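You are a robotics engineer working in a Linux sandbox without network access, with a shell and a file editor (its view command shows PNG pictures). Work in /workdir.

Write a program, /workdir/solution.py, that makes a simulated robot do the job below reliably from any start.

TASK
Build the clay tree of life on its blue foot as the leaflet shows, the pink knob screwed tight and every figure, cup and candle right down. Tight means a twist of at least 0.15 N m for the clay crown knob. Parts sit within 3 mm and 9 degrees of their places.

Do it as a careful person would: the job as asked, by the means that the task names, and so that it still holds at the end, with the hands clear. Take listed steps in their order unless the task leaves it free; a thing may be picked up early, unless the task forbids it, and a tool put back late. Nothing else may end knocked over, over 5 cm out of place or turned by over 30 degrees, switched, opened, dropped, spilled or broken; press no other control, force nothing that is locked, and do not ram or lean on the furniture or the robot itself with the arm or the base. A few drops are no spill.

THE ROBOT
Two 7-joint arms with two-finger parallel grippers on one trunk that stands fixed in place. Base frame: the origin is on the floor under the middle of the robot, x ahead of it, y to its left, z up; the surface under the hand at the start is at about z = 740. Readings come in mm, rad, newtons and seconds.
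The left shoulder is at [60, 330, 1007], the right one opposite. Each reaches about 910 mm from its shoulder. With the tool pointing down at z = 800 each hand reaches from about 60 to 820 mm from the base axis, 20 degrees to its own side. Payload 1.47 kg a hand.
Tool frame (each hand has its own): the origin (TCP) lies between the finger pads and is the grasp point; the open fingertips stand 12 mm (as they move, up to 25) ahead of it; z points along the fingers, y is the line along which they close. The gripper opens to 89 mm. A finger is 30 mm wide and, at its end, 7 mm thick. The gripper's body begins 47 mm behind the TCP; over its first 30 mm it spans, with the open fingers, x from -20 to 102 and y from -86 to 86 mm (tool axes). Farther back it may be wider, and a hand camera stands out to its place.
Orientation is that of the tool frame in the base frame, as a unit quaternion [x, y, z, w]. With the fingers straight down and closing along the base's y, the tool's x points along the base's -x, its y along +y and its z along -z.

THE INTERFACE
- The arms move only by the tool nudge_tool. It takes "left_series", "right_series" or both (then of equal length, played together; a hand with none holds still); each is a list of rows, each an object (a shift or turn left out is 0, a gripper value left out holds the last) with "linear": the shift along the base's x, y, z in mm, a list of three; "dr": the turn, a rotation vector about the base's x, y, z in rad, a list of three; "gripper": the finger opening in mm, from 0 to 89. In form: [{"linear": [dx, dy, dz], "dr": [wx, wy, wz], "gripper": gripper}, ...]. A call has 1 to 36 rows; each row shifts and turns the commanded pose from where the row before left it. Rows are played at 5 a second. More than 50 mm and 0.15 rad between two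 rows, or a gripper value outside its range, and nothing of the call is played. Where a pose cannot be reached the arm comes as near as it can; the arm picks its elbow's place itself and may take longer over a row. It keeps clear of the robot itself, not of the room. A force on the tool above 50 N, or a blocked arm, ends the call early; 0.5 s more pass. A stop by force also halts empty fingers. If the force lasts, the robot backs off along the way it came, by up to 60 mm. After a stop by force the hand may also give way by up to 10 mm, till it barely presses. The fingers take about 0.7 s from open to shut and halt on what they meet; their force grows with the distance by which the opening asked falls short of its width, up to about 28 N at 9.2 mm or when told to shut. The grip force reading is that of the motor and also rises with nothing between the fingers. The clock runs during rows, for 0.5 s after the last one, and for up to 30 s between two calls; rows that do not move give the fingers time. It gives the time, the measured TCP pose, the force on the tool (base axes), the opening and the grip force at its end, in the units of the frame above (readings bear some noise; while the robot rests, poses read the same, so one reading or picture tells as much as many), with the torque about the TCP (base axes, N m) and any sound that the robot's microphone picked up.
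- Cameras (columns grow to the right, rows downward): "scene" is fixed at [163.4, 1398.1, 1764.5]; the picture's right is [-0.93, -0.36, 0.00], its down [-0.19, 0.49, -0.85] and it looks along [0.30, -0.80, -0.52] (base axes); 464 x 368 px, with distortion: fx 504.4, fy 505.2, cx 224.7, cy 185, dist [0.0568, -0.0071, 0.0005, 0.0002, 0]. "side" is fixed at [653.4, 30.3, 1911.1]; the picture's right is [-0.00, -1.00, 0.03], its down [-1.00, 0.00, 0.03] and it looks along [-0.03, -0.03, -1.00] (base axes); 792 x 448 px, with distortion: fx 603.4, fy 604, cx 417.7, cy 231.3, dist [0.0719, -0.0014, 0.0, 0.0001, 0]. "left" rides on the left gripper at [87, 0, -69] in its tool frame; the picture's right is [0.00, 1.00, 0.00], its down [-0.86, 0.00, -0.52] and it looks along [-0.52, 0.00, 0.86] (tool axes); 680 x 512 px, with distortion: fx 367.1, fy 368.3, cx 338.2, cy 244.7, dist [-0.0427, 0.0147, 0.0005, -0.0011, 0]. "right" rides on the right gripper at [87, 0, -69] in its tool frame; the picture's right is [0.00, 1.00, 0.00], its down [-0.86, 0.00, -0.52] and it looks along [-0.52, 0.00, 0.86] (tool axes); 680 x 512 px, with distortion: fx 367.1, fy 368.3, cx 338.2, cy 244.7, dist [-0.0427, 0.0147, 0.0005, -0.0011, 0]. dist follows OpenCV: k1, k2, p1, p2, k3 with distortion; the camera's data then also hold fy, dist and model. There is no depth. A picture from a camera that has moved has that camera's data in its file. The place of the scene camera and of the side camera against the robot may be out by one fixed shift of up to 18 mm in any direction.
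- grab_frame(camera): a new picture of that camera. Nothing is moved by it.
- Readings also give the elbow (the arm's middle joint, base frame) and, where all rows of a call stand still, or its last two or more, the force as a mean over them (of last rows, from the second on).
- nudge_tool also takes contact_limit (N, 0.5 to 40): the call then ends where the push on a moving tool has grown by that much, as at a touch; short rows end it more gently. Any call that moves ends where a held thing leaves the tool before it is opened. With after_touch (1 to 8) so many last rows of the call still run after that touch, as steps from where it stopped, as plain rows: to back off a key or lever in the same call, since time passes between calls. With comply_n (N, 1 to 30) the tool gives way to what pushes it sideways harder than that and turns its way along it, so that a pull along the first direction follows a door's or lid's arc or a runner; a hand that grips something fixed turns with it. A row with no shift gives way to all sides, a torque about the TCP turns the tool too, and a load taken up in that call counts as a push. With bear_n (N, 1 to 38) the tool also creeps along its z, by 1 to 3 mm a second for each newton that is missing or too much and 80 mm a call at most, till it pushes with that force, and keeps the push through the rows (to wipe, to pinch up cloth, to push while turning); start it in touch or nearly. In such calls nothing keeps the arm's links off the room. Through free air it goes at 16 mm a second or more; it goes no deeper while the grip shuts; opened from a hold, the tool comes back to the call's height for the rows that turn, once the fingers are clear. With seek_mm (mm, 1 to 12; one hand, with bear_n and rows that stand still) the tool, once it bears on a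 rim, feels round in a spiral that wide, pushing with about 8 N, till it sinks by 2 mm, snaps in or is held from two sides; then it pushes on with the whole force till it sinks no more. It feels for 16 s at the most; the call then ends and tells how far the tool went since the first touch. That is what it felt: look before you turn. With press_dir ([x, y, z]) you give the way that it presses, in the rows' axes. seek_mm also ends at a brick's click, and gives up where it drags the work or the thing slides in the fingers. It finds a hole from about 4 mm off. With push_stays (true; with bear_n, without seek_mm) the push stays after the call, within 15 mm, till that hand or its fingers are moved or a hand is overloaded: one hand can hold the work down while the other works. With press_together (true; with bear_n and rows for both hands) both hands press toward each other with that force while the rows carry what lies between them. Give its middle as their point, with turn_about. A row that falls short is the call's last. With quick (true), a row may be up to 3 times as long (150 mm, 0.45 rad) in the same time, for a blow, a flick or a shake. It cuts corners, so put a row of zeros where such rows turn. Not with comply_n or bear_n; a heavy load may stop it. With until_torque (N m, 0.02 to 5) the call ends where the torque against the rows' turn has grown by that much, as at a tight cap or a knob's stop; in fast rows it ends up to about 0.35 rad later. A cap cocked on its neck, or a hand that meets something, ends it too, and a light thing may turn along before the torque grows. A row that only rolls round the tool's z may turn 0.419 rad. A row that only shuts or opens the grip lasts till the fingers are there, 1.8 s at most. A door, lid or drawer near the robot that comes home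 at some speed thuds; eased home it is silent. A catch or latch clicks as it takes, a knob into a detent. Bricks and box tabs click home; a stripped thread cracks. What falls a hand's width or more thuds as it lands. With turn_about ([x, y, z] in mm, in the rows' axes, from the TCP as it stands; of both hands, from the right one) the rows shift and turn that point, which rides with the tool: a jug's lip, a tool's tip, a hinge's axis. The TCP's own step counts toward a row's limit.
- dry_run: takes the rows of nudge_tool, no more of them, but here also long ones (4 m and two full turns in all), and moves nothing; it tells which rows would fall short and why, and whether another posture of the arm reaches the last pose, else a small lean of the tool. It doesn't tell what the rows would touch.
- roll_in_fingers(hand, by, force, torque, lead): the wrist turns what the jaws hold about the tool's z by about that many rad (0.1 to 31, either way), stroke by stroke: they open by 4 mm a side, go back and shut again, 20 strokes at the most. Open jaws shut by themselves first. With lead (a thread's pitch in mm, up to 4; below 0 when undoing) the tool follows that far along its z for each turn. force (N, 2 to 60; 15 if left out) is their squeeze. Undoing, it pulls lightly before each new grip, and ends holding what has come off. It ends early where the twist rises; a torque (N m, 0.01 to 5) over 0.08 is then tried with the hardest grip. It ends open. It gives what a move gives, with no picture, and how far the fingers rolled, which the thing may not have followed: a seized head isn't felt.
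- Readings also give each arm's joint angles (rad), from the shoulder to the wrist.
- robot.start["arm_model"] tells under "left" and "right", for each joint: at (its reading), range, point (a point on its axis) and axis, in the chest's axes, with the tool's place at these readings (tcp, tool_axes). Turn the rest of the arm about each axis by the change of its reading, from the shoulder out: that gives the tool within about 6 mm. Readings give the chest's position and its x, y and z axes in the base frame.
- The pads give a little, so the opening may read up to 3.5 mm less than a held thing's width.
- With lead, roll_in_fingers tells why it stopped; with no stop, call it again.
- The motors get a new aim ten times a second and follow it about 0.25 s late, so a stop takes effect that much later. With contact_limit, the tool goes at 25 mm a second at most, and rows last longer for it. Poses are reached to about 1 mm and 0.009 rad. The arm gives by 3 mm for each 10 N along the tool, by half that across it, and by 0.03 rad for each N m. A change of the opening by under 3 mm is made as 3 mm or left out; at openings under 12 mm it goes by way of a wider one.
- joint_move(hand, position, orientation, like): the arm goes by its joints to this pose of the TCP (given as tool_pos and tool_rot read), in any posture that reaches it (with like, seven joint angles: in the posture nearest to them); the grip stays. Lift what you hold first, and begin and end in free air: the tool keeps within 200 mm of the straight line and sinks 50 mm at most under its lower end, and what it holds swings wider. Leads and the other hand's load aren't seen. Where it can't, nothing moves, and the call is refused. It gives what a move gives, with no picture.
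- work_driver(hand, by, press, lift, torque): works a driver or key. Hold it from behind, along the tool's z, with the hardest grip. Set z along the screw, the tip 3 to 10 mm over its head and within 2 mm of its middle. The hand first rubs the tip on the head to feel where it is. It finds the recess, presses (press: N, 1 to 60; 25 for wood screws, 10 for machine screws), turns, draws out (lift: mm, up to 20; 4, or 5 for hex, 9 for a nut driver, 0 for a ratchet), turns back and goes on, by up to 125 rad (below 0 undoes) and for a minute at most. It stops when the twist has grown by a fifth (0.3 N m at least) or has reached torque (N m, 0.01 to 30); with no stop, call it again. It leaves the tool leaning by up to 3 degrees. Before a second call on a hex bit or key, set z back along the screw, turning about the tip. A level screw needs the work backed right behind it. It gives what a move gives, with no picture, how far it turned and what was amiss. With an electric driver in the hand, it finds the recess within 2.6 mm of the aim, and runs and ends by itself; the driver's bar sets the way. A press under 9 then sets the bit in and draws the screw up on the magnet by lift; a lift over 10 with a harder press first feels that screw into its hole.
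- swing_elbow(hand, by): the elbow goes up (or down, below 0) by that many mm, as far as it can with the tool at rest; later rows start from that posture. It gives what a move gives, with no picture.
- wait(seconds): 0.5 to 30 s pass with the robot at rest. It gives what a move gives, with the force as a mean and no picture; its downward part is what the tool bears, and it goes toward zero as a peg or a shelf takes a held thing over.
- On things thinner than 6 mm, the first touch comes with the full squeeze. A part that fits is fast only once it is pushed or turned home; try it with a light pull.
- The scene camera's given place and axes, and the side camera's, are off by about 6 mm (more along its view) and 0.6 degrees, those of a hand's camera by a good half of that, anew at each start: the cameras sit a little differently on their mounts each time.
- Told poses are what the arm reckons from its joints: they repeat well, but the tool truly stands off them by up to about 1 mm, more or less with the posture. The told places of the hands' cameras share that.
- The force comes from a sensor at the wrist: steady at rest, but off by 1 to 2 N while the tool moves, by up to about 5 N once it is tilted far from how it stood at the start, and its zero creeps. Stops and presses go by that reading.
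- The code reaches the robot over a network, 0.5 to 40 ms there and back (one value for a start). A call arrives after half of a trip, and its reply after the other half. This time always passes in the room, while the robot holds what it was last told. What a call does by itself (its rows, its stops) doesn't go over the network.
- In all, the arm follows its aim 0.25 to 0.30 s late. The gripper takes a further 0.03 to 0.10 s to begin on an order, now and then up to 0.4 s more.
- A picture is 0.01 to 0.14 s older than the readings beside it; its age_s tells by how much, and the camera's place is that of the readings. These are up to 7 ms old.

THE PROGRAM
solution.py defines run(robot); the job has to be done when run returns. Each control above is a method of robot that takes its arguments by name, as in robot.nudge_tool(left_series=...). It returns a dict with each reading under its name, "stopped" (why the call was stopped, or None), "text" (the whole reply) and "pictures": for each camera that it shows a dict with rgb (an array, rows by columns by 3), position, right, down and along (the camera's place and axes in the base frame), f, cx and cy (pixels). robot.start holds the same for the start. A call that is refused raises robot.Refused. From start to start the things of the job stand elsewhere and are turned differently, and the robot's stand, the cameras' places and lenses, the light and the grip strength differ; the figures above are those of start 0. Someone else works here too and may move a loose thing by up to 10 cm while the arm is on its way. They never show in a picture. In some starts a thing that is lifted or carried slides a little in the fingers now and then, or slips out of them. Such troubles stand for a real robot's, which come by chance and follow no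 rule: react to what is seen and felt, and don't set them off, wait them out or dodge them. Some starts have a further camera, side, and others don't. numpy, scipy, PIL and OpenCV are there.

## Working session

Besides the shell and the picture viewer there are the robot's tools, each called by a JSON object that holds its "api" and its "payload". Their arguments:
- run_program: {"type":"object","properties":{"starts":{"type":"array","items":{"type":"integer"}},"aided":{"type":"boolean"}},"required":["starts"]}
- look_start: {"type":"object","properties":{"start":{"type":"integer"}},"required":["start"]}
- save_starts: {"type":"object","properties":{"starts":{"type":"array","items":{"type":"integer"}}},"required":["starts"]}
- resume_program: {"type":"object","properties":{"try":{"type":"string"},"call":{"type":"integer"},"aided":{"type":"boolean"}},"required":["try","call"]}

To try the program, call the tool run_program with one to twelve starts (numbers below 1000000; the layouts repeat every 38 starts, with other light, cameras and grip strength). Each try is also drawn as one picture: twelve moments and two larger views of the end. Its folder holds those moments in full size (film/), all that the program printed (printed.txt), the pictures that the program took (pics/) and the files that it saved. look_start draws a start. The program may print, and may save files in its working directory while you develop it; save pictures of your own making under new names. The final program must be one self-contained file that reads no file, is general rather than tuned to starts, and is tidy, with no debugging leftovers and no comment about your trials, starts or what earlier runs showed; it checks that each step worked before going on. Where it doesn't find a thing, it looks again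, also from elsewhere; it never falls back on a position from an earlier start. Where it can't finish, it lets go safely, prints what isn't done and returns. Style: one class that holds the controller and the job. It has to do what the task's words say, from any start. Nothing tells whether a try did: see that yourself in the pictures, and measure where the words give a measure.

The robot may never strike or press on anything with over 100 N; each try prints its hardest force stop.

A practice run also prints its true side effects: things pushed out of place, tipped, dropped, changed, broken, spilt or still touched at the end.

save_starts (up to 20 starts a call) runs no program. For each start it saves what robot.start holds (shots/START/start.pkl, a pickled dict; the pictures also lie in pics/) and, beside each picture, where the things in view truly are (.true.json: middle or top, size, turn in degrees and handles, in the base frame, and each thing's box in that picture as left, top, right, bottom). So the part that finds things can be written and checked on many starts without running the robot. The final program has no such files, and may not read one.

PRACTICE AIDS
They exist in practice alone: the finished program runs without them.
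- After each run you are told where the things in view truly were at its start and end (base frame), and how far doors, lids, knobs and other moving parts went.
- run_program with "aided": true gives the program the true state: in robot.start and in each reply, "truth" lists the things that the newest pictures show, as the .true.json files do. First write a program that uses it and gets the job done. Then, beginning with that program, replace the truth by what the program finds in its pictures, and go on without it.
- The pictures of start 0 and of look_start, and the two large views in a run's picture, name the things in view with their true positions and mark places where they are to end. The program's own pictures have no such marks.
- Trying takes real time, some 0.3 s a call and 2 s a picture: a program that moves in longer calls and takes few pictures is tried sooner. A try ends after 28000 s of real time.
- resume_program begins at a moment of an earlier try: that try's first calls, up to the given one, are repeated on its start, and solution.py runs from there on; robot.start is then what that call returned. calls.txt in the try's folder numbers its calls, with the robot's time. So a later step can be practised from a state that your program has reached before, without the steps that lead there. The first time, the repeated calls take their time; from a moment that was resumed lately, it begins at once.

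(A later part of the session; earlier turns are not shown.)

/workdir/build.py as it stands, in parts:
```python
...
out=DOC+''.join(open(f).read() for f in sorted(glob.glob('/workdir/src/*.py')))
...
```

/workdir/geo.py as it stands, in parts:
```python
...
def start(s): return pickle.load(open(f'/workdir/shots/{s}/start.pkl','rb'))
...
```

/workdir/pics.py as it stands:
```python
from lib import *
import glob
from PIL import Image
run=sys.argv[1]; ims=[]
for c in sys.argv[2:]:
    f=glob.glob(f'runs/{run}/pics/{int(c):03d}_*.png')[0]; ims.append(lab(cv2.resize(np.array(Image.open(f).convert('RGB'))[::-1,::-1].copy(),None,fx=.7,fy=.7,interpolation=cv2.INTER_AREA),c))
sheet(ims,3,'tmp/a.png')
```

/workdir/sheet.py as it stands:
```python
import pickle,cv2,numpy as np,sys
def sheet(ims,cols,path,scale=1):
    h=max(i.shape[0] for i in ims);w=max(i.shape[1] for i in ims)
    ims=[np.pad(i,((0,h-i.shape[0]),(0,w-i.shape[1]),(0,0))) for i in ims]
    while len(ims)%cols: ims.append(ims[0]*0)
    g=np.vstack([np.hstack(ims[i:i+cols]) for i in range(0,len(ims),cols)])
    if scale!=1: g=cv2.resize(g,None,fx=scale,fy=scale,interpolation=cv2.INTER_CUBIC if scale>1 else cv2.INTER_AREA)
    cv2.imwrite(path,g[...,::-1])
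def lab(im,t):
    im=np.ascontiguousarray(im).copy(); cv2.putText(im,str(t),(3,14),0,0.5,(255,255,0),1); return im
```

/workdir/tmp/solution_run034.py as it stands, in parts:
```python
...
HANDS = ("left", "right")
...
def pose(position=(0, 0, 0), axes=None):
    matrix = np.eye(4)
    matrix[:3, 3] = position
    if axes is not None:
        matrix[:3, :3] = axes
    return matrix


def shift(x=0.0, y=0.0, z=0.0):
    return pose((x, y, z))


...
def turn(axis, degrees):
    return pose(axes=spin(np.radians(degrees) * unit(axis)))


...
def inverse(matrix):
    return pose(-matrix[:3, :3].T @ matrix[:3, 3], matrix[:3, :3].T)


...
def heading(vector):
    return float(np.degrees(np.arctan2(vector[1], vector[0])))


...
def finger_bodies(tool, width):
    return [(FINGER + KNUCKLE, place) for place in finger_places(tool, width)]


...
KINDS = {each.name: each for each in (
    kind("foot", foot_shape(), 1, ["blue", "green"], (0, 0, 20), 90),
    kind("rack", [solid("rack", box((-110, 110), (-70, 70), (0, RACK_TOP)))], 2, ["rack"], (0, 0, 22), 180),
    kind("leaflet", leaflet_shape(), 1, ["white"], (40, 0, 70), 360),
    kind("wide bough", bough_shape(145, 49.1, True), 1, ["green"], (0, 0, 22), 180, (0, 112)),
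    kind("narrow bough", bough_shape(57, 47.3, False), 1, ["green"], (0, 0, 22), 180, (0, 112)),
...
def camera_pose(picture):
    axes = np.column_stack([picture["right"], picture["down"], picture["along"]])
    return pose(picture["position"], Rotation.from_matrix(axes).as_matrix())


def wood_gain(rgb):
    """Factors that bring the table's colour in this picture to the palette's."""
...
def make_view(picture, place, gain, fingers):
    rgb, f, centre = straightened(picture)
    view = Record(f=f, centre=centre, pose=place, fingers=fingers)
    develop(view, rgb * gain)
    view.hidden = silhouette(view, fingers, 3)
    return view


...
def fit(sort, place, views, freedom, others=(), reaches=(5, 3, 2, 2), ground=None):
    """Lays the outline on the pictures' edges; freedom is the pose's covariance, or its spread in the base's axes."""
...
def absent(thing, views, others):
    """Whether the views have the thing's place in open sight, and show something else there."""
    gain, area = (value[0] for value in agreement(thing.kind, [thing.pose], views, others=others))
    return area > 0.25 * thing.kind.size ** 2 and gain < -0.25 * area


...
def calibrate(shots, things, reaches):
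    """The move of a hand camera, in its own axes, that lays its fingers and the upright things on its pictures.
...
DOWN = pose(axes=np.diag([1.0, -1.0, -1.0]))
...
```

```bash
cd /workdir && cat devjob.py; cat build.py; cat L S
```

```text
# development wrapper round TreeBuilder: logging, checkpoints, overlays
from lib import *
import lib,time,traceback
np.set_printoptions(suppress=True,precision=1,linewidth=170)
LOG=open('log.txt','w',buffering=1) if os.getcwd()!='/workdir' else sys.stdout
def log(*a): print(*a,file=LOG)
lib.print=lambda *a:log('PRINT',*a)
class Counter:
    def __init__(s,robot,n): s.r=robot; s.n=n; s.start=robot.start; s.Refused=robot.Refused; s.truth={}
    def __getattr__(s,name):
        f=getattr(s.r,name)
        def g(**k):
            s.n+=1; t=time.time(); out=f(**k); s.__dict__['wall']=s.__dict__.get('wall',0)+time.time()-t
            if 'sound' in out['text'] or 'heard' in out['text']: log(f'   [{s.n}] SOUND',[l for l in out['text'].split('\n') if 'sound' in l or 'heard' in l])
            if out.get('stopped'): log(f'   [{s.n}] STOP {name}:',out['stopped'])
            if name=='dry_run' and 'short' in out['text']: log(f'   [{s.n}] dry:',out['text'][:230])
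            if name in('joint_move',): log(f'   [{s.n}] {name}',k['hand'],out[k['hand']+'_width'])
            if 'truth' in out: s.truth=out['truth']
            return out
        return g
def lean(T): return f"{angle(T[:3,2],-Z)*np.sign(T[2,0]+1e-6):.0f}"
def pk(t): return (t.kind.name,t.pose)
class Dev(TreeBuilder):
    PICS=[]; SAMPLES=[]
    def pic(s,v,bodies,tag): s.PICS.append(lab(overlay(v,bodies,pad=30,size=250,flip=False),f'{s.robot.n} {tag}'))
    def dump(s):
        for k in range(0,len(s.PICS),24): sheet(s.PICS[k:k+24],6,f'sheet{k//24}.png')
        if s.PICS: sheet(s.PICS[-24:],6,'last.png')
        pickle.dump(s.SAMPLES,open('samples.pkl','wb'))
    def keep(s,tag,v,bodies): s.SAMPLES.append((tag,dict(rgb=cv2.imencode('.jpg',np.uint8(np.clip(v.rgb,0,255)),[1,97,cv2.IMWRITE_JPEG_SAMPLING_FACTOR,cv2.IMWRITE_JPEG_SAMPLING_FACTOR_444])[1],f=v.f,centre=v.centre,pose=v.pose,fingers=[P for _,P in v.fingers[:2]]),bodies))
    def checkpoint(s,tag):
        ix=lambda t:[i for i,x in enumerate(s.things) if x is t][0]
        d=dict(tight=s.tight,mounts=s.mounts,gains=s.gains,table=s.table,things=[pk(t) for t in s.things],tree={k:ix(t) for k,t in s.tree.items()},aims=s.aims,
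               held={h:{**vars(g),'thing':ix(g.thing)} for h,g in s.held.items()},start={k:v for k,v in s.start0.items() if k!='pictures'})
    def choose(s,key):
        t,k,h=super().choose(key); log(' choose',h,t.pose[:3,3],'tilt',round(angle(t.pose[:3,2],Z))); return t,k,h
    def examine(s,hand,thing):
        P=thing.pose; super().examine(hand,thing); vs=s.lastviews; f=fit(thing.kind,thing.pose,vs,[1e-3]*6,s.bodies([thing]),(2,))
        log(' examine d',centre_of(thing)-apply(P,thing.kind.centre),f'rot{difference(thing.kind,P,thing.pose):.0f} e{f.edges:.2f} c{f.colour:.2f} n{len(vs)}')
    def look_round(s,*a,**k): s.lastviews=super().look_round(*a,**k); return s.lastviews
    def search(s,near):
        if s.parts_missing(): log(' SEARCH',near,s.missing())
        n=len(s.things); super().search(near)
        for t in s.things[n:]: log('  found',t.kind.name,t.pose[:3,3],'tilt',round(angle(t.pose[:3,2],Z)),f'e{t.edges:.2f}')
    def survey(s):
        super().survey(); log('survey missing',s.missing(),'table',s.table.height)
    def advance(s,step):
        if step==s.until: s.checkpoint('STOP before '+step); raise StopIteration
        s.checkpoint(step); super().advance(step)
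    until=None
    def recover(s,step):
        try: super().recover(step)
        except Trouble as e: log(' TROUBLE in recover',e); raise
    def straddle_knob(s,hand,grip):
        h=super().straddle_knob(hand,grip); log(f'  knob at {h:.1f}'); return h
    def tighten(s): super().tighten(); log(' tight',s.tight)
    def let_down(s,hand,spot,yaw): log('  LET DOWN',spot,yaw); super().let_down(hand,spot,yaw)
    def inspect(s): s.checkpoint('inspect'); super().inspect()
    def forget(s,thing): log('  forget',thing.kind.name,thing.pose[:3,3]); super().forget(thing)
    def plan(s,thing,key,limit=12.,detours=None):
        p=super().plan(thing,key,limit,True if detours is None else detours)
        if detours is None and p: log(f' plan {p.hand} w{p.pick.grip.width} pick {lean(p.pick.tool)}/{p.pick.gap:.0f} o{p.pick.opening} place {lean(p.place.tool)}/{p.place.gap:.0f} c{p.cost:.1f}','' if p.rest is None else 'REST ANYWHERE' if p.rest is ANYWHERE else f'REST {p.rest[:3,3]} t{angle(p.rest[:3,2],Z):.0f}')
        return p
    def pick(s,hand,thing,use):
        ok=super().pick(hand,thing,use)
        if abs(s.width(hand)-s.held[hand].width)>1: log(' lifted w',s.width(hand))
        return ok
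    def jaws(s,hand,o):
        super().jaws(hand,o)
        if o==0: log('  shut to',s.width(hand),'F',s.force(hand))
    def measure_hold(s,hand,views):
        g=s.held[hand]; P=g.part; ok=super().measure_hold(hand,views); T=s.tool(hand); k=g.thing.kind
        f=fit(k,T@g.part,views,[1e-3]*6,reaches=(2,))
        log(f'  hold n{len(views)} d',apply(g.part,k.centre)-apply(P,k.centre),'r',np.degrees(rotation_between(P,g.part)),f'e{f.edges:.2f} c{f.colour:.2f}',ok)
        s.pic(views[-1],[(k.solids,T@g.part)],f'{k.name} {len(views)}'); s.keep('hold',views[-1],[(k.name,T@g.part)]); return ok
    def track(s,key,views):
        P=s.tree[key].pose; f=super().track(key,views)
        if (key!='foot' or f.area>2500) and (distance(P,f.pose)>1.5 or length(P,f.pose)>7 or f.edges<.5): log(f'  track {key} d',f.pose[:3,3]-P[:3,3],'r',np.degrees(rotation_between(P,f.pose)),f'e{f.edges:.2f} c{f.colour:.2f} a{f.area:.0f}'); return f
    def lower(s,hand,goal,entry,lowest):
        s.trace=[]; out=super().lower(hand,goal,entry,lowest); F0=s.trace[0][1]
        log(f'  lower left {-99 if out is None else out:.1f} off',s.tool(hand)[:2,3]-goal[:2,3],' '.join(f'{z-goal[2,3]:.0f}:{F-F0}' for z,F in s.trace[1:] if np.linalg.norm(F-F0)>.6)); s.trace=None; return out
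    trace=None
    def glide(s,hand,*a,**k):
        super().glide(hand,*a,**k)
        if s.trace is not None: s.trace.append((s.tool(hand)[2,3],s.force(hand)))
    def amiss(s,key,views):
        out=super().amiss(key,views)
        if out: log(' AMISS',key,len(views)); s.pic(views[-1],bodies_of([s.tree[key]]),'amiss '+key)
        return out
    def look(s,hand):
        T=s.tool(hand); v=super().look(hand)
        if length(T,s.tool(hand))>1: log(f'  settled {distance(T,s.tool(hand)):.1f} {length(T,s.tool(hand)):.1f}')
        return v
    def measure_seated(s,t,key,views):
        f=super().measure_seated(t,key,views); S=s.seat_pose(key)
        log(f' seated {key} d',t.pose[:3,3]-S[:3,3],f'rot{difference(t.kind,S,t.pose):.1f} e{f.edges:.2f} c{f.colour:.2f} a{f.area:.0f}','' if key in s.tree else 'NOT OK'); s.pic(views[-1],bodies_of([t]),key); s.keep('seat',views[-1],[pk(x) for x in s.tree.values()]); return f
def begin(robot,path=None,cls=None):
    cls=cls or Dev
    if not path:
        b=cls(Counter(robot,0)); b.start0=robot.start; return b
    d=pickle.load(open(path,'rb')); n=int(os.path.basename(path)[5:-4])
    c=Counter(robot,n); c.start={**d['start'],**robot.start,'arm_model':d['start']['arm_model']}
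    b=cls(c); b.start0=d['start']; b.mounts,b.gains,b.table,b.aims=d['mounts'],d['gains'],d['table'],d['aims']
    b.things=[Record(kind=KINDS[n],pose=P) for n,P in d['things']]; b.tree={k:b.things[i] for k,i in d['tree'].items()}
    b.tight=d.get('tight','knob' in b.tree)
    b.held={h:Record(**{**g,'thing':b.things[g['thing']]}) for h,g in d['held'].items()}
    return b
def steps(b,until=None,whole=False):
    b.until=until
    try:
        if whole: b.build()
        else:
            b.work()
            if not b.to_do(): b.inspect(); b.work()
            for h in HANDS: b.park(h)
        b.checkpoint(f'END todo {b.to_do()}')
    except StopIteration: pass
    except Exception: log(traceback.format_exc()[-1200:])
    b.dump()
def offline(path,cls=None):
    d=pickle.load(open(path,'rb')); return begin(Record(start=d['start'],Refused=KeyError),path,cls)
def topview(b,centre,half=150,extra=(),out='/workdir/tmp/a.png',k=2.5):
    im=np.full((int(2*half*k),)*2+(3,),200,np.uint8); pieces=[(apply(P,p.points),PAINT[p.colour]) for S,P in [*bodies_of(b.things),*extra] for p in S]
    for pts,c in sorted(pieces,key=lambda a:a[0][:,2].max()):
        h=cv2.convexHull(np.int32((half-(pts[:,1::-1]-np.array(centre[1::-1])))*k)); cv2.fillConvexPoly(im,h,c.tolist()); cv2.polylines(im,[h],True,(60,60,60))
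    if out: cv2.imwrite(out,im[...,::-1])
    return im
def layout(S):
    b=offline('runs/013_start0/state42.pkl'); b.tree={}
    b.things=[Record(kind=KINDS[n],pose=P) for n,P in pickle.load(open(f'tmp/det{S}.pkl','rb'))]; b.plant(); f=b.tree['foot'].pose
    b.table.corners=np.float32([[f[0,3]+x,f[1,3]+y] for x,y in((-254,-644),(462,-644),(462,644),(-254,644))]); b.table.backdrop=backdrop(b.table); return b
def survey_views(run):
    """the survey views of a run, rebuilt from its pictures and first checkpoint"""
    import json; from PIL import Image
    st=sorted(glob.glob(f'{run}/state*.pkl'),key=lambda p:int(p.split('state')[-1][:-4]))[0]; b=offline(st); V=[]
    for hand in HANDS:
        for k,n in enumerate([n for n in sorted(glob.glob(f'{run}/pics/*_{hand}.json')) if '000_' not in n][:7]):
            j=json.load(open(n)); j['rgb']=np.array(Image.open(n[:-4]+'png').convert('RGB')); C=camera_pose(j)
            s0=b.start0; j0=json.load(open(f'{run}/pics/000_{hand}.json')); T0=pose(s0[hand+'_tool_pos'],Rotation.from_quat(s0[hand+'_tool_rot']).as_matrix())
            T=C@inverse(camera_pose(j0))@T0
            V.append(make_view(j,C@b.mounts[hand],b.gains[hand],finger_bodies(T,35 if k==6 else 88.7)))
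    return b,V
import glob
DOC='''"""Builds the clay tree of life on its foot.

The hand cameras find each part by laying a solid model of it on their pictures. For each seat, in the
leaflet's order, a grip is planned that suits both where the part lies and where it goes; a part that
allows none is first laid down in a better pose. Each part is measured before it is taken, in the fingers
and in its seat, and a step that has not worked is tried again.
"""
'''
import sys
out=DOC+''.join(open(f).read() for f in sorted(glob.glob('/workdir/src/*.py')))
open(sys.argv[1] if len(sys.argv)>1 else '/workdir/solution.py','w').write(out)
print(len(out.split('\n')),'lines; too long:',[i+1 for i,l in enumerate(out.split('\n')) if len(l)>120])
#!/bin/bash
# print the log of the newest run (or run number $1), from line pattern $2
d=$(ls -d /workdir/runs/${1:-}* | tail -1); echo $d; cat $d/log.txt
#!/bin/bash
# short summary of the logs of run $1 (default newest)
r=${1:-$(ls /workdir/runs | tail -1 | cut -c1-3)}
for d in /workdir/runs/${r}*; do echo "## $(basename $d)"; python3 - $d/log.txt <<'P'
import sys,re
step='';shown=None;last=None
for l in open(sys.argv[1]):
    l=l.rstrip()
    if l.startswith('=='):
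        step=re.sub(r'cpu\S+ wall\S+ |== | t\d+','',l)
        if 'END' in l: print(l[:110])
        continue
    if re.search(r'PRINT|AMISS|left -99|NOT OK|SEARCH|STOP|REST|Error|SOUND|LET|forget|found|File|lifted|missing \{.+\}',l) and not re.search('twist at the wrist rose|torque grew',l):
        if l==last: continue
        last=l
        if shown!=step: print(' ',step); shown=step
        print('    ',l.strip()[:140])
P
done
```

```bash
cd /workdir && cat > t49.py <<'EOF'
# pose of the foot in every picture of a run (no mount correction): t49.py run x y first last
from lib import *
import json
from PIL import Image
np.set_printoptions(suppress=True,precision=1)
def load(run,n):
    j=json.load(open(n)); j['rgb']=np.array(Image.open(n[:-4]+'png').convert('RGB')); C=camera_pose(j)
    hand=n.split('_')[-1][:-5]
    return make_view(j,C,GAIN[hand],[])
run='runs/'+sys.argv[1]; x,y,a,b=map(float,sys.argv[2:6])
num=lambda p:int(p.split('/')[-1].split('_')[0])
GAIN={h:np.median([wood_gain(np.float32(Image.open(p).convert('RGB'))) for p in sorted(glob.glob(f'{run}/pics/*_{h}.png'),key=num)[1:7]],0) for h in HANDS}
K=KINDS['foot']; W=KINDS['wide bough']
for n in sorted(glob.glob(run+'/pics/*.json'),key=num):
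    if not a<=num(n)<=b: continue
    v=load(run,n); out=[]
    for k,z in((K,0),(W,58)):
        fs=[fit(k,shift(x+dx,y,740+z)@turn(Z,90+d),[v],(5,5,.3,.02,.02,6),(),(14,9,6,4,3,2)) for dx,d in((0,0),(-4,-7))]
        f=max(fs,key=lambda f:f.edges)
        out.append(f'{k.name} {f.pose[:2,3]} {heading(f.pose[:3,0])-90:.1f} e{f.edges:.2f} a{f.area:.0f}' if f.edges>.3 else '-')
    if out!=['-','-']: print(n.split('/')[-1][:-5],*out)
EOF
python3 t49.py 034_start123 650 50 690 1070
```

```text
695_left - wide bough [651.6  55.5] 0.4 e0.39 a6268
704_left foot [649.4  51.7] 0.7 e0.34 a8495 wide bough [642.5  62.6] 1.1 e0.78 a5374
709_left foot [654.3  46.8] 0.1 e0.56 a1189 -
717_left foot [647.8  56.1] 0.3 e0.41 a16901 wide bough [647.5  56. ] 0.2 e0.32 a5374
721_left foot [648.1  56.1] 0.4 e0.38 a16292 -
744_left foot [648.2  55.8] 0.4 e0.39 a16901 wide bough [648.5  55.6] 0.5 e0.32 a4849
767_right - wide bough [652.5  48.6] 0.3 e0.53 a6422
771_right - wide bough [652.7  48.7] 0.3 e0.52 a6366
784_right - wide bough [652.2  48.9] 0.3 e0.49 a6422
791_left foot [654.4  55.3] -8.3 e0.34 a17577 wide bough [654.   55.1] 0.5 e0.72 a7073
797_left foot [644.2  46.6] 4.8 e0.31 a17449 wide bough [644.7  46.7] 0.4 e0.80 a6411
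802_left foot [643.8  47.6] 3.0 e0.31 a17449 wide bough [644.2  47.7] 0.4 e0.79 a7482
808_left foot [655.3  46.7] 0.4 e0.33 a17080 wide bough [654.8  46.7] 0.4 e0.52 a5620
819_left foot [651.4  43.5] 0.2 e0.34 a17650 -
826_right - wide bough [656.   46.5] -3.5 e0.37 a560
851_right - wide bough [644.9  46.6] -0.3 e0.60 a4313
856_right - wide bough [650.   51.9] 0.2 e0.90 a129
865_right - wide bough [653.1  48.3] -0.1 e0.39 a6366
869_right - wide bough [652.6  47.5] -0.1 e0.38 a6366
882_right foot [652.6  47.9] -8.4 e0.32 a17577 wide bough [652.6  47.8] -0.1 e0.38 a6366
904_right - wide bough [652.   48.6] 0.0 e0.49 a6422
908_right - wide bough [652.3  49.2] 0.0 e0.62 a6302
922_right - wide bough [652.  49.] 0.0 e0.48 a6426
928_right - wide bough [651.2  50.8] 0.2 e0.92 a841
932_right - wide bough [645.8  45.5] 0.4 e0.32 a2324
937_right - wide bough [649.4  49.3] 1.0 e0.79 a992
945_right - wide bough [651.6  50.1] 0.1 e0.72 a2350
949_right - wide bough [651.7  50.9] -0.1 e0.67 a2185
962_right - wide bough [651.8  50.7] 0.0 e0.51 a1839
967_right foot [652.3  50.6] -0.1 e0.36 a9523 -
971_right - wide bough [647.3  52.5] -0.0 e0.75 a4943
1001_left foot [644.9  55.2] -7.2 e0.54 a5490 wide bough [645.1  54.5] -7.2 e1.00 a216
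1005_left - wide bough [639.5  46.2] -7.1 e0.58 a7649
1013_left foot [652.4  53.6] -6.4 e0.46 a10784 wide bough [649.1  46. ] -4.4 e1.00 a266
1022_left - wide bough [646.9  43.5] -7.3 e0.37 a1783
1026_left - wide bough [646.8  43.5] -7.3 e0.30 a1783
1040_left - wide bough [647.1  43.7] -7.4 e0.36 a1783
1048_left foot [647.1  54.5] -6.9 e0.37 a15535 wide bough [647.4  54.5] -6.9 e0.45 a4992
1052_left - wide bough [649.7  50.4] -7.1 e0.43 a5400
1056_left - wide bough [651.5  48.6] -7.0 e0.38 a4402
1060_left - wide bough [640.5  54. ] -7.0 e0.64 a5841
1064_left - wide bough [643.3  54. ] -7.2 e0.49 a3619
1069_left foot [645.5  44.6] -7.2 e0.34 a6775 wide bough [642.3  44.4] -6.9 e0.49 a3909
```

```bash
cd /workdir && python3 pics.py 034_start123 949 962 967 971 978 986; for n in 962 967 971 978 986; do cut -c1-150 runs/034_start123/pics/${n}_right.json; echo; done; awk '/grab_frame/{n++; printf "%s ", $1} END{print ""}' runs/034_start123/calls.txt | tr ' ' '\n' > tmp/g.txt; ls runs/034_start123/pics/*.png | sed 's/.*\///; s/_.*//' | sort -n | grep -v '^000' | paste - tmp/g.txt | awk '$1>=920 && $1<=1045' | tr '\n' ';'; sed -n 915,955p runs/034_start123/calls.txt | tr '\n' ';'
```

```text
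{"position": [688.5, -27.3, 993.6], "right": [0.8636, -0.5042, -0.0007], "down": [-0.4309, -0.7388, 0.5182], "along": [-0.2618, -0.4472, -0.8553], "f"

{"position": [628.2, -136.0, 963.8], "right": [0.8659, -0.5002, 0.0], "down": [-0.4942, -0.8555, -0.1546], "along": [0.0774, 0.1339, -0.988], "f": 367

{"position": [454.5, -44.0, 936.5], "right": [0.3402, 0.9404, 0.002], "down": [0.5897, -0.215, 0.7785], "along": [0.7326, -0.2636, -0.6276], "f": 367.

{"position": [610.1, -218.3, 860.1], "right": [-0.9619, 0.2734, 0.0054], "down": [0.1357, 0.4605, 0.8772], "along": [0.2373, 0.8445, -0.4801], "f": 36

{"position": [508.1, 20.9, 903.4], "right": [0.0012, -1.0, 0.0019], "down": [-0.9762, -0.0008, 0.2169], "along": [-0.2169, -0.0021, -0.9762], "f": 367

922	865;928	870;932	874;937	879;945	887;949	891;962	904;967	909;971	913;978	919;986	927;1001	942;1005	946;1013	954;1022	962;1026	966;1040	980;915 1445.3 s dry_run;916 1453.1 s nudge_tool;917 1455.7 s nudge_tool;918 1456.7 s wait;919 1456.7 s grab_frame;920 1459.3 s nudge_tool;921 1460.8 s nudge_tool;922 1462.0 s nudge_tool;923 1463.8 s nudge_tool;924 1464.0 s dry_run;925 1469.6 s nudge_tool;926 1470.6 s wait;927 1470.6 s grab_frame;928 1471.1 s dry_run;929 1472.5 s nudge_tool;930 1473.7 s nudge_tool;931 1474.5 s nudge_tool;932 1475.2 s nudge_tool;933 1476.0 s nudge_tool;934 1476.9 s nudge_tool;935 1478.9 s nudge_tool;936 1479.3 s dry_run;937 1483.0 s nudge_tool;938 1483.2 s dry_run;939 1486.7 s nudge_tool;940 1487.9 s nudge_tool;941 1488.9 s wait;942 1488.9 s grab_frame;943 1489.2 s dry_run;944 1496.1 s nudge_tool;945 1497.2 s wait;946 1497.2 s grab_frame;947 1497.8 s dry_run;948 1502.8 s nudge_tool;949 1506.3 s joint_move;950 1507.4 s nudge_tool;951 1507.5 s dry_run;952 1510.9 s nudge_tool;953 1511.9 s wait;954 1511.9 s grab_frame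;955 1514.5 s nudge_tool;
```

View /workdir/tmp/a.png

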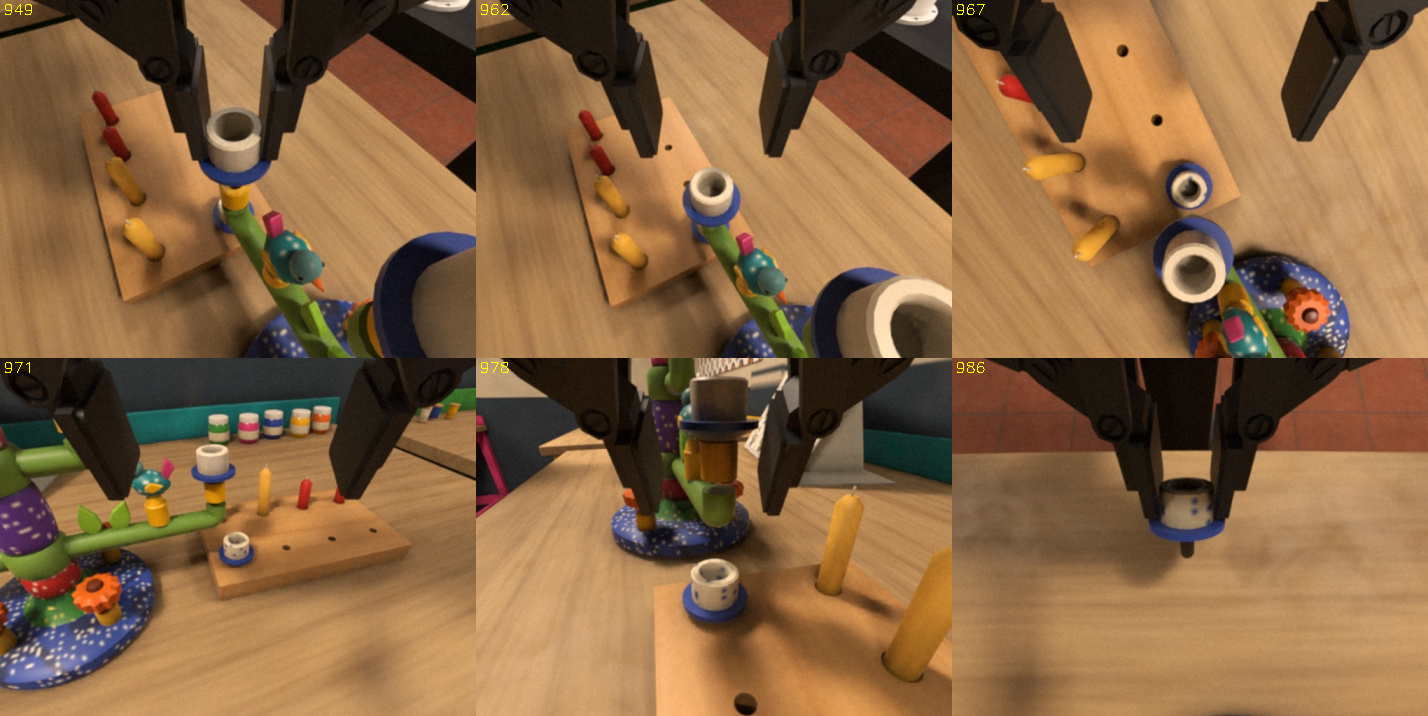

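```bash
cd /workdir; ls -d runs/02[4-9]* runs/030* | sed 's/runs\///; s/_start.*//' | uniq -c; grep -H "track " runs/02[5-9]*/log.txt runs/030*/log.txt | grep -v "track foot" | awk '{for(i=1;i<=NF;i++) if($i ~ /^e0\./){e=substr($i,2)+0; if(e<0.42) print}}' | sed 's/runs\///; s/\/log.txt://' | cut -c1-130 | head -50; echo; grep -H "track foot" runs/02[5-9]*/log.txt runs/030*/log.txt | awk '{for(i=1;i<=NF;i++) if($i ~ /^e0\./){e=substr($i,2)+0; if(e<0.42) print}}' | sed 's/runs\///; s/\/log.txt://' | cut -c1-130 | head -20
```

```text
      8 024
      8 025
      1 026
      1 027
      8 028
      1 029
      8 030
025_start51  track narrow bough d [-0.4  0.7 -0. ] r [0. 0. 0.] e0.25 c-1.25 a352
025_start51  track narrow bough d [-0.1 -0.1 -0. ] r [-0.   0.   0.1] e0.25 c-1.27 a316
025_start54  track narrow bough d [-0.2 -0.2 -0. ] r [-0.  0.  0.] e0.08 c-1.19 a382
025_start54  track narrow bough d [0.4 0.2 0. ] r [0.  0.  0.7] e0.14 c-1.24 a301
025_start56  track narrow bough d [0.3 1.3 0. ] r [ 0.  -0.   0.1] e0.00 c-1.26 a345
025_start59  track lower right cup d [0.1 0.3 0. ] r [-0. -0. -0.] e0.34 c0.04 a134
028_start60  track wide bough d [ 0.4 -0.8  0. ] r [-0.  -0.   0.2] e0.00 c-126.37 a0
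028_start60  track wide bough d [-0.   0.2  0. ] r [-0.   0.  -0.1] e0.00 c-145.96 a0
028_start63  track wide bough d [-0.1 -0.3  0. ] r [-0.   0.1  0.1] e0.25 c-0.46 a1025
030_start70  track narrow bough d [-0.4  1.1 -0. ] r [0.  0.  0.2] e0.35 c-1.26 a352
030_start73  track lower left cup d [-0.   0.3 -0. ] r [ 0. -0. -0.] e0.27 c-0.17 a103
030_start74  track narrow bough d [-0.4 -0.2 -0. ] r [-0.   0.   0.4] e0.33 c0.30 a862
030_start74  track lower left cup d [ 0.2 -0.5 -0.1] r [ 0.  -0.1  0. ] e0.26 c-0.39 a116

025_start54  track foot d [-0.1 -0.   0. ] r [ 0.   0.  -0.1] e0.33 c-0.40 a3698
028_start62  track foot d [-1.1 -2.5 -0.2] r [ 0.  -0.   0.3] e0.36 c0.53 a9994
```

```bash
cd /workdir && sed -n 75,210p src/f_arm.py; cat tmp/solution_dev.py; cat t15.py
```

```text
    planes = np.array([np.resize(np.column_stack([piece.normals, piece.offsets]), (most, 4)) for piece in solids])
    corners = np.concatenate([piece.points for piece in solids])
    return Record(planes=np.float32(planes), outermost=corners[ConvexHull(corners).vertices], solids=solids,
                  middle=(corners.min(0) + corners.max(0)) / 2, half=np.ptp(corners, axis=0) / 2)


def gaps(shape, points):
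    """At least how far each point lies outside the shape."""
    heights = shape.planes[..., :3].reshape(-1, 3) @ np.float32(points).T + shape.planes[..., 3].reshape(-1, 1)
    return heights.reshape(*shape.planes.shape[:2], -1).max(1).min(0)


@functools.cache
def gripper(width):
    tip, half = finger_reach(width), width / 2
    finger = [rounded(16, tip - 41.3, tip, 3.9, half, half + 6.9),
              box((-8.2, 8.2), (half + 6.9, half + 13.8), (tip - 50, tip - 9.4)),
              box((-15, 15), (half + 3, half + 19), (tip - 39,)) + box((-15, 15), (14, 45), (-85,))
              + box((-7, 7), (half + 39,), (tip - 58, tip - 68))]
    trunk = [box((-22, 29), (-52, 52), (-45,)) + box((-38, 38), (-52, 52), (-150,)),
             slab([(30, -130), (30, -117), (82, -87), (87, -96)], -6, 6),
             slab([(73, -78), (87, -99), (112, -85), (98, -63)], -14, 14),
             box((-58, -25), (-17, 17), (-119, -80)), box((-10, 10), (-54, 54), (-174, -154)),
             lathe([(38, -150), (38, -297)], 8)]
    return hull([solid("dark", points, turn(Z, side)) for points in finger for side in (0, 180)]
                + [solid("white", points) for points in trunk])


@functools.cache
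def gripper_skin(width):
    return np.concatenate([skin(gripper(width).solids[:4], 2.5), skin(gripper(width).solids[4:], 7)])


@functools.cache
def envelope(name):
    """A slightly coarse hull of a part, for carrying it past other things."""
    sort = KINDS[name]
    normals = spread_directions(40)
    piece = Record(normals=normals, offsets=-(sort.corners @ normals.T).max(0),
                   points=sort.corners[ConvexHull(sort.corners).vertices])
    return hull([piece])


def cloud(points, floor=-np.inf):
    """Points to keep clear of, sorted into small cubes, over a level floor."""
    points = np.concatenate([*points, np.full((1, 3), 1e4)])
    points = points[points[:, 2] > floor + 1]
    cube = np.unique(np.floor(points / 14).astype(int) @ (1, 1000, 1000000), return_inverse=True)[1]
    counts, points = np.bincount(cube), points[np.argsort(cube)]
    starts = np.cumsum(counts) - counts
    low, high = np.minimum.reduceat(points, starts), np.maximum.reduceat(points, starts)
    return Record(points=points, starts=starts, counts=counts, centres=(low + high) / 2,
                  radii=np.linalg.norm(high - low, axis=1) / 2, floor=floor)


def cropped(obstacles, middle, radius):
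    near = np.linalg.norm(obstacles.centres - middle, axis=1) < radius
    return Record(**{**vars(obstacles), **{name: getattr(obstacles, name)[near]
                                           for name in ("starts", "counts", "centres", "radii")}})


def floor_gap(height):
    """What a height over the table is worth as a gap: the table is known better than the things on it."""
    return np.minimum(4 * height - 5, height + 5)


def clearance(shape, place, obstacles, enough):
    """The gap between a posed shape and the obstacles, up to enough."""
    back = inverse(place)
    gap = min(enough, floor_gap((shape.outermost @ place[2, :3]).min() + place[2, 3] - obstacles.floor))
    centres = apply(back, obstacles.centres)
    near = np.flatnonzero((np.abs(centres - shape.middle) < shape.half + gap + 12).all(1))
    if len(near):
        rough = gaps(shape, centres[near])
        gap = min(gap, (rough + obstacles.radii[near]).min())
        near = near[rough - obstacles.radii[near] < gap]
    if len(near):
        counts = obstacles.counts[near]
        members = np.repeat(obstacles.starts[near] - np.cumsum(counts) + counts, counts) + np.arange(counts.sum())
        gap = min(gap, gaps(shape, apply(back, obstacles.points[members])).min())
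    return gap


def limb_points(arm, angles):
    """Points along the forearm and wrist, each within 52 mm of the arm's skin."""
    tool, joints, _ = forward(arm, angles)
    return np.concatenate([np.linspace(joints[3], joints[5], 10), np.linspace(joints[5], apply(tool, (0, 0, -247)), 3)])


def limb_clearance(arm, angles, obstacles):
    limb = limb_points(arm, angles)
    points = obstacles.centres[obstacles.centres[:, 2] > limb[:, 2].min() - 110]
    return min(cdist(points, limb).min() - 10, limb[:, 2].min() - obstacles.floor) - 52


# ---------------------------------------------------------------- paths

def length(a, b):
    """The size of a move in mm, with a turn counted by the row's limits."""
    return max(distance(a, b), 330 * np.linalg.norm(rotation_between(a, b)))


def between(start, end):
    count = int(np.ceil(length(start, end) / 20 - 1e-3))
    return [start] + [blend(start, end, k / count) for k in range(1, count + 1)]


def swung(arm, first, last, start, end):
    """A straight move that rolls the hand the way round that its wrist can go."""
    lean = aligning(start[:3, 2], end[:3, 2])
    roll = heading((lean @ start)[:3, :3].T @ end[:3, 0])
    unrolled = solve(arm, end @ turn(Z, -roll), first)
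    if unrolled is None:
        unrolled = first
    needed = np.degrees(last[6] - unrolled[6]) * np.sign(arm.axes[6] @ arm.tool[:3, 2])
    roll = needed + wrap(roll - needed)
    upright = end @ turn(Z, -roll)
    count = int(np.ceil(max(distance(start, end), 5.8 * (abs(roll) + angle(start[:3, 2], end[:3, 2]))) / 20 - 1e-3))
    return [start] + [blend(start, upright, k / count) @ turn(Z, roll * k / count) for k in range(1, count + 1)]


def jointly(arm, first, last):
    """The tool's way when all joints turn evenly from one posture to another."""
    return [forward(arm, angles)[0] for angles in np.linspace(first, last, int(np.abs(last - first).max() / 0.04) + 2)]


def eased(path, stride):
    """Poses along the path, one for each row, that start and end slowly."""
    along = np.cumsum([0] + [length(a, b) + 1e-6 for a, b in zip(path, path[1:])])
    pace = [1.0]
    while sum(pace) * stride < along[-1] * 1.02 or len(pace) < min(3, along[-1] / 6):
        count = len(pace) + 1
        pace = [min(1, 0.4 * (k + 1), 0.4 * (count - k)) for k in range(count)]
    places = np.interp(np.cumsum(pace) / sum(pace) * along[-1], along, np.arange(len(path)))
    return [blend(path[int(min(place, len(path) - 2))], path[int(min(place, len(path) - 2)) + 1],
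                  place - int(min(place, len(path) - 2))) for place in places]
import sys; sys.path.insert(0,'/workdir')
from devjob import *
def run(robot):
    steps(begin(robot),whole=True)
# kinematic rehearsal of the whole plan on surveyed layouts
from devjob import *
import devjob
for S in map(int,sys.argv[1:]):
    b=offline('runs/013_start0/state42.pkl'); b.tree={}
    b.things=[Record(kind=KINDS[n],pose=P) for n,P in pickle.load(open(f'tmp/det{S}.pkl','rb'))]; b.plant(); f=b.tree['foot'].pose
    b.table.corners=np.float32([[f[0,3]+x,f[1,3]+y] for x,y in((-254,-644),(462,-644),(462,644),(-254,644))]); b.table.backdrop=backdrop(b.table)
    devjob.log=lambda *a:None; out=[]
    def note(key,t,p,t0):
        if not p or p.cost>4.8 or p.rest is not None or time.time()-t0>12: out.append(f"{key}[t{angle(t.pose[:3,2],Z):.0f}] "+(f"{p.hand[0]} w{p.pick.grip.width} {lean(p.pick.tool)}/{p.pick.gap:.0f} {lean(p.place.tool)}/{p.place.gap:.0f} c{p.cost:.1f}"+('' if p.rest is None else ' REST') if p else 'NONE')+f" {time.time()-t0:.0f}s")
    for key in SEATS:
        if key=='wide bough':
            for t in b.loose():
                x,y=apply(inverse(f),centre_of(t))[:2]; keys=[k for k in SEATS if SEATS[k].kind is t.kind]
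                if keys and keys[-1]!=key and abs(x)<230 and abs(y)<100:
                    t0=time.time(); p=b.plan(t,keys[-1])
                    if not p or p.rest is not None: note('CLEAR '+t.kind.name,t,p,t0); t.pose=p.rest if p else t.pose
        for k in range(4):
            t0=time.time(); t,_,h=b.choose(key); p=b.plan(t,key); note(key,t,p,t0)
            if p and p.rest is not None: t.pose=p.rest; continue
            if p and difference(t.kind,p.place.place,b.seat_pose(key))>5: t.pose=p.place.place; out.append('TURN'); continue
            break
        t.pose=b.seat_pose(key); b.tree[key]=t
    print(S,' | '.join(out),flush=True)
```

```bash
cd /workdir && grep -n "^def " src/e_find.py | sed -n '12,60p' | tr '\n' ' '; echo; sed -n '/^def absent/,/^def [a-z_]*(.*):$/p' src/e_find.py; sed -n '/^def shifted/,/^$/p' src/e_find.py; grep -B8 -A6 "track wide bough d \[-0.1 -0.3  0. \]" runs/028_start63/log.txt | cut -c1-150; grep -B6 -A6 "c-126.37" runs/028_start60/log.txt | cut -c1-150
```

```text
143:def claims(view, things): 153:def colour_maps(views, grid, heights, known=()): 168:def level_grid(low, high): 172:def table_outline(views, height): 181:def backdrop(table): 188:def inset(corners, point): 193:def in_field(table, point): 198:def spots(sort, grid, maps, table): 209:def attitudes(sort, tilt): 217:def sight_line(sort, view, point): 230:def resting(sort, attitude, origin, direction, ground): 237:def step_under(point, others): 248:def locate(sort, spot, views, table, others): 281:def remeasure(thing, views, table, others): 293:def absent(thing, views, others): 299:def shifted(thing, view, others): 305:def fit_held(sort, place, views, tool, lean): 334:def in_sight(lens, points, blockers): 342:def difference(sort, a, b): 351:def merit_of(thing): 355:def centre_of(thing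): 359:def bodies_of(things): 363:def overlap(a, b): 373:def credible(thing, table): 381:def detect(views, table, wanted, known=()): 400:def calibrate(shots, things, reaches): 
def absent(thing, views, others):
    """Whether the views have the thing's place in open sight, and show something else there."""
    gain, area = (value[0] for value in agreement(thing.kind, [thing.pose], views, others=others))
    return area > 0.25 * thing.kind.size ** 2 and gain < -0.25 * area


def shifted(thing, view, others):
def shifted(thing, view, others):
    """Whether the view shows the thing away from its known pose."""
    found = fit(thing.kind, thing.pose, [view], (3, 3, 0.1, 0.1, 0.1, 5), others, (9, 6, 4, 2))
    return found.area > 60 and (found.edges < 0.25 or np.linalg.norm(centre_of(found) - centre_of(thing)) > 3)

  lower left 0.9 off [0.2 0.4] 1:[ 0.1 -0.5  0.5] 1:[-0.9 -1.   4. ]
 seated lower left candle d [ 0.4 -0.4  0.1] rot0.1 e0.91 c0.90 a536 
== m241 call 1026 t1536 cpu150 wall1991 lower right candle
 choose right [ 644.9 -273.   745.4] tilt 0
 examine d [-1.   0.2  0. ] rot0 e0.97 c0.95 n2
 plan right w14 pick 10/10 o26 place 10/10 c0.1 
  shut to 13.9 F [-0.2  0.2 -0.3]
  hold n1 d [-0.8 -0.3 -0.7] r [ 0.   0.2 -0. ] e0.64 c0.71 True
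  track wide bough d [-0.1 -0.3  0. ] r [-0.   0.1  0.1] e0.25 c-0.46 a1025
  hold n1 d [0.5 0.5 0.4] r [ 0.1 -0.5  0. ] e0.65 c0.65 True
  lower left -0.1 off [ 0.4 -0.1] -0:[-0.3 -0.9  2.7]
 seated lower right candle d [-0.2 -0.2 -0.2] rot0.3 e0.86 c0.72 a460 
== m241 call 1066 t1584 cpu151 wall2056 inspect
  track lower right cup d [-2.  -0.3  0.1] r [-0.   0.1 -0.1] e0.95 c0.51 a739
PRINT The tree is built.
== m241 call 1053 t1608 cpu126 wall2065 lower right candle
 choose right [ 725.1 -107.6  745.8] tilt 0
 examine d [-0.8  0.   0.2] rot0 e0.84 c0.80 n2
 plan right w14 pick 30/10 o26 place 30/10 c0.9 
  shut to 14.0 F [-0.2  0.4  0.4]
  hold n1 d [-0.6  0.  -0.5] r [ 0.  -0.2 -0.1] e0.43 c0.24 True
  track wide bough d [ 0.4 -0.8  0. ] r [-0.  -0.   0.2] e0.00 c-126.37 a0
  hold n1 d [0.3 0.  0.2] r [-0.   0.2  0.1] e0.43 c0.15 True
  track wide bough d [-0.   0.2  0. ] r [-0.   0.  -0.1] e0.00 c-145.96 a0
  lower left 0.2 off [0.1 0.3] 15:[-0.6 -0.3 -0.2] 0:[-0.5 -0.3  2.8]
 seated lower right candle d [-0.  -0.4  0.4] rot0.2 e0.90 c0.58 a212 
== m241 call 1093 t1657 cpu128 wall2123 inspect
PRINT The tree is built.
```

```bash
cd /workdir && cat > replay.py <<'EOF'
# views of a run of the built file, with the mounts calibrated again from its pictures
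from lib import *
import json
from PIL import Image
np.set_printoptions(suppress=True,precision=1)
num=lambda p:int(p.split('/')[-1].split('_')[0])
class Run:
    def __init__(s,name):
        s.dir='/workdir/runs/'+name; s.gain={}; s.mount={}; s.off={}
        for h in HANDS:
            ps=sorted(glob.glob(f'{s.dir}/pics/*_{h}.json'),key=num)[1:8]
            s.gain[h]=np.median([wood_gain(np.float32(Image.open(p[:-4]+'png').convert('RGB'))) for p in ps],0)
            side=1 if h=='left' else -1
            s.off[h]=inverse(camera_pose(json.load(open(ps[5]))))@shift(340,270*side,1050)@turn(Z,180)@DOWN
            d=pickle.load(open('/workdir/shots/0/start.pkl','rb'))
            s.off[h]=inverse(camera_pose(d['pictures'][h]))@pose(d[h+'_tool_pos'],Rotation.from_quat(d[h+'_tool_rot']).as_matrix())
            s.mount[h]=np.eye(4)
            s.mount[h]=calibrate([s.view(num(ps[5]),88.7),s.view(num(ps[6]),35)],[],(22,14,8,4,3,2,2))[0]
    def view(s,n,w=88.7):
        p=glob.glob(f'{s.dir}/pics/{n:03d}_*.json')[0]; h=p.split('_')[-1][:-5]
        j=json.load(open(p)); j['rgb']=np.array(Image.open(p[:-4]+'png').convert('RGB')); C=camera_pose(j)
        v=make_view(j,C@s.mount[h],s.gain[h],finger_bodies(C@s.off[h],w)); v.tool=C@s.off[h]; return v
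EOF
cat > t50.py <<'EOF'
from replay import *
r=Run('034_start123'); W=KINDS['wide bough']; F=KINDS['foot']
V=[r.view(1022,24),r.view(1026,24)]
for name,P in(('old',shift(650,50,740)@turn(Z,90)),('new',shift(645.5,49,740)@turn(Z,82.6))):
    others=[(KINDS['narrow bough'].solids,P@shift(z=126)),(KINDS['cup'].solids,P@shift(57,0,174)),(KINDS['bird'].solids,P@shift(95,0,96)@turn(Z,180)),(KINDS['tall bead'].solids,P@shift(z=82))]
    for vs in (V[:1],V):
        f=fit(F,P,vs,(3,3,.1,.02,.02,1.5),others+[(W.solids,P@shift(z=58))],(9,6,4,3,2)); print(name,len(vs),'foot',f'e{f.edges:.2f} c{f.colour:.2f} a{f.area:.0f}',end=' | ')
        f=fit(W,P@shift(z=58),vs,(1,1,.15,.3,.3,1.5),others,(9,6,4,3,2)); print('bough',f.pose[:2,3],round(heading(f.pose[:3,0]),1),f'e{f.edges:.2f} c{f.colour:.2f} a{f.area:.0f}',absent(Record(kind=W,pose=P@shift(z=58)),vs,others))
EOF
python3 t50.py
```

```text
old 1 foot e0.10 c-2.00 a169 | bough [650.  50.] 90.0 e0.10 c-1.00 a713 False
old 2 foot e0.10 c-2.00 a84 | bough [649.9  49.8] 89.8 e0.10 c-1.05 a654 False
new 1 foot e0.30 c-0.61 a553 | bough [645.1  48.7] 82.8 e0.85 c0.80 a594 False
new 2 foot e0.29 c-0.76 a277 | bough [645.   48.6] 82.8 e0.79 c0.75 a594 False
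```

```bash
cd /workdir && cat runs/03[1-4]*/printed.txt | grep -v "tree is built" | sed 's/^[^:]*: //; s/stopped in row [0-9]* ([a-z]* hand)//; s/; the commanded.*//; s/left hand\|right hand/hand/' | sort | uniq -c | sort -rn | head -30; ls runs/03[1-4]*/printed.txt | wc -l; cat > callmap.py <<'EOF'
import sys,glob
d='runs/'+sys.argv[1]; a,b=map(int,sys.argv[2:4])
pics=sorted((int(p.split('/')[-1].split('_')[0]),p.split('_')[-1][0]) for p in glob.glob(d+'/pics/*.png') if '/000_' not in p)
k=0; last=0; out=[]
for l in open(d+'/calls.txt'):
    n,t,_,name=l.split()[:4]; t=float(t)
    if name=='grab_frame': s=f'\n[{n}] PIC{pics[k][0]}{pics[k][1]}'; k+=1
    else: s=f'{name[0]}{t-last:.1f}'
    last=t
    if k and a<=pics[k-1][0]<=b: out.append(s)
print(' '.join(out))
EOF
python3 callmap.py 034_start123 830 870
```

```text
      5 the short bead has moved
      4 the short bead is no longer where it was
      4 the marigold can't be set down as it is held
      4 the hand was stopped: : the held thing left the tool
      3 the marigold has moved
      3 the hand fell short: : the held thing left the tool
      3 the fingers did not close on the bird
      2 the tall bead is no longer where it was
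      2 the sun has moved
      2 the right bird does not go in
      2 the marigold is no longer where it was
      2 the hand fell short: : the force on the tool changed by as much as was asked
      2 the cup is no longer where it was
      1 the tall bead has not been set down
      1 the tall bead has moved
      1 the sun can't be gripped where it lies
      1 the short candle has moved
      1 the lower right cup does not go in
      1 the long candle has moved
      1 the knob is no longer where it was
      1 the knob has moved
      1 the hand was stopped: : the force on the tool changed by as much as was asked
      1 the fingers did not close on the marigold
      1 the fingers did not close on the cup
      1 the bird can't be set down as it is held
      1 something near the tall bead has been moved
40

[774] PIC830r d0.6 n4.6 n1.1 d0.1 n3.4 w1.0 
[781] PIC837r n2.6 n1.6 n1.1 n1.0 n2.1 d0.4 n1.5 n1.2 w1.0 
[791] PIC847r d0.3 n5.9 w1.0 
[795] PIC851r n1.9 d0.1 n6.0 w1.0 
[800] PIC856r n2.6 n1.6 n0.9 n1.8 d0.2 n3.5 w1.0 
[808] PIC865r d0.8 n2.1 w1.0 
[812] PIC869r n1.5 n0.8 n0.7 n0.8 n0.7 n0.8 n0.7 n0.8 n0.7 n1.2 n1.9 w1.0
```

```bash
cd /workdir && python3 callmap.py 034_start122 880 1190 | cut -c1-110
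```

```text
[836] PIC891r d0.4 n2.0 w1.0 
[840] PIC895r j6.7 d5.2 n2.9 n1.5 w1.0 
[846] PIC901l d3.0 n2.9 n0.8 n0.7 n0.8 n0.7 n0.7 n0.8 n0.7 n1.3 d0.1 n1.2 w1.0 
[860] PIC916r d0.4 n2.0 w1.0 
[864] PIC920r j5.7 d5.5 n3.8 w1.0 
[869] PIC925l d0.9 n3.8 n0.7 n0.8 n0.7 n0.7 n1.6 n0.7 n1.4 d0.0 n1.2 w1.0 
[882] PIC938r d0.5 n2.1 w1.0 
[886] PIC942r j5.8 d4.9 n2.7 w1.0 
[891] PIC947l d1.1 n2.6 n0.7 n0.8 n0.7 n0.7 n0.8 n0.7 n0.8 n1.3 d0.1 n1.1 w1.0 
[905] PIC961r d0.4 n2.0 w1.0 
[909] PIC966r j6.1 d5.3 n3.9 w1.0 
[914] PIC971l d1.0 n3.7 n0.8 n0.7 n0.8 n0.7 n0.8 n1.3 d0.0 n1.2 w1.0 
[926] PIC983r d0.4 n2.1 w1.1 
[930] PIC987r j5.9 d5.7 n3.8 w1.0 
[935] PIC992l d1.0 n3.8 n0.7 n0.8 n0.7 n0.8 n0.7 n0.7 n0.8 n0.7 n1.4 d0.5 n5.3 w1.1 
[950] PIC1007r d0.1 n1.0 n1.1 n0.8 n0.7 n0.7 n0.8 n0.7 n0.8 n0.7 n0.7 n0.8 n0.9 n2.0 d1.8 n3.0 d0.2 n5.5 w1.0 
[970] PIC1028l d0.7 n4.5 w1.0 
[974] PIC1032l n1.8 d0.1 n2.7 w1.0 
[979] PIC1037l n2.6 n1.6 n0.9 n1.8 d0.3 n5.0 w1.0 
[987] PIC1045l d0.4 n2.0 w1.0 
[991] PIC1049l n1.4 n0.7 n0.8 n0.7 n0.7 n0.8 n0.7 n0.8 n0.7 n0.8 n1.3 n2.0 w1.0 
[1005] PIC1063l d8.6 n2.8 j5.0 d0.2 n4.8 n1.1 w1.0 
[1013] PIC1072l d0.6 n7.9 n0.7 w1.1 
[1018] PIC1077l d8.2 n6.6 n0.9 d0.6 n5.8 w1.0 
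[1025] PIC1084l n2.6 n1.5 n1.5 n1.8 d1.8 n4.8 w1.0 
[1033] PIC1092l d0.2 n1.5 n1.1 n0.8 n0.7 n0.7 n1.0 n1.9 d0.4 n3.5 j3.8 d0.3 n3.7 n1.1 w1.1 
[1049] PIC1108r d0.3 n7.0 w1.1 
[1053] PIC1112r d0.5 n5.1 n1.0 d0.1 n3.9 w1.0 
[1060] PIC1120r n2.6 n1.6 n1.4 n1.8 d0.3 n5.5 w1.0 
[1068] PIC1128r n10.7 n1.5 n1.2 j2.4 d0.2 n26.4 d0.2 n4.2 w1.0 
[1078] PIC1138r d0.8 n1.4 n1.1 n0.8 n0.7 n0.8 n0.7 n1.4 n1.9 d0.3 n3.9 j3.6 d0.2 n3.8 n1.0 w1.0 
[1095] PIC1156r d0.3 n6.9 w1.0 
[1099] PIC1160r d0.8 n4.9 j3.7 n1.0 d0.1 n3.9 w1.0 
[1107] PIC1168r n2.6 n1.6 n1.4 n1.8 d0.2 n5.6 w1.0 
[1115] PIC1176r d0.3 n2.0 w1.0 
[1119] PIC1180r n1.1 n0.8 n0.7 n0.8 n0.7 n0.7 n0.8 n0.7 n0.8 n0.7 n0.9 n2.0 w1.0
```

```bash
cd /workdir && cat > solution.py <<'EOF'
def run(robot):
    s = robot.start
    print("at resume", s["t"], s["right_width"], s["right_gripper_force"], s["right_tool_pos"], s["right_wrist_force"])
    for _ in range(2):
        s = robot.wait(seconds=0.5)
        print(s["t"], s["right_width"], s["right_gripper_force"])
    robot.grab_frame(camera="right")
EOF
python3 pics.py 034_start122 891 895 901 925 947 971 1084 1092 1120 1128 1138 1168
```

```text
(no output)
```

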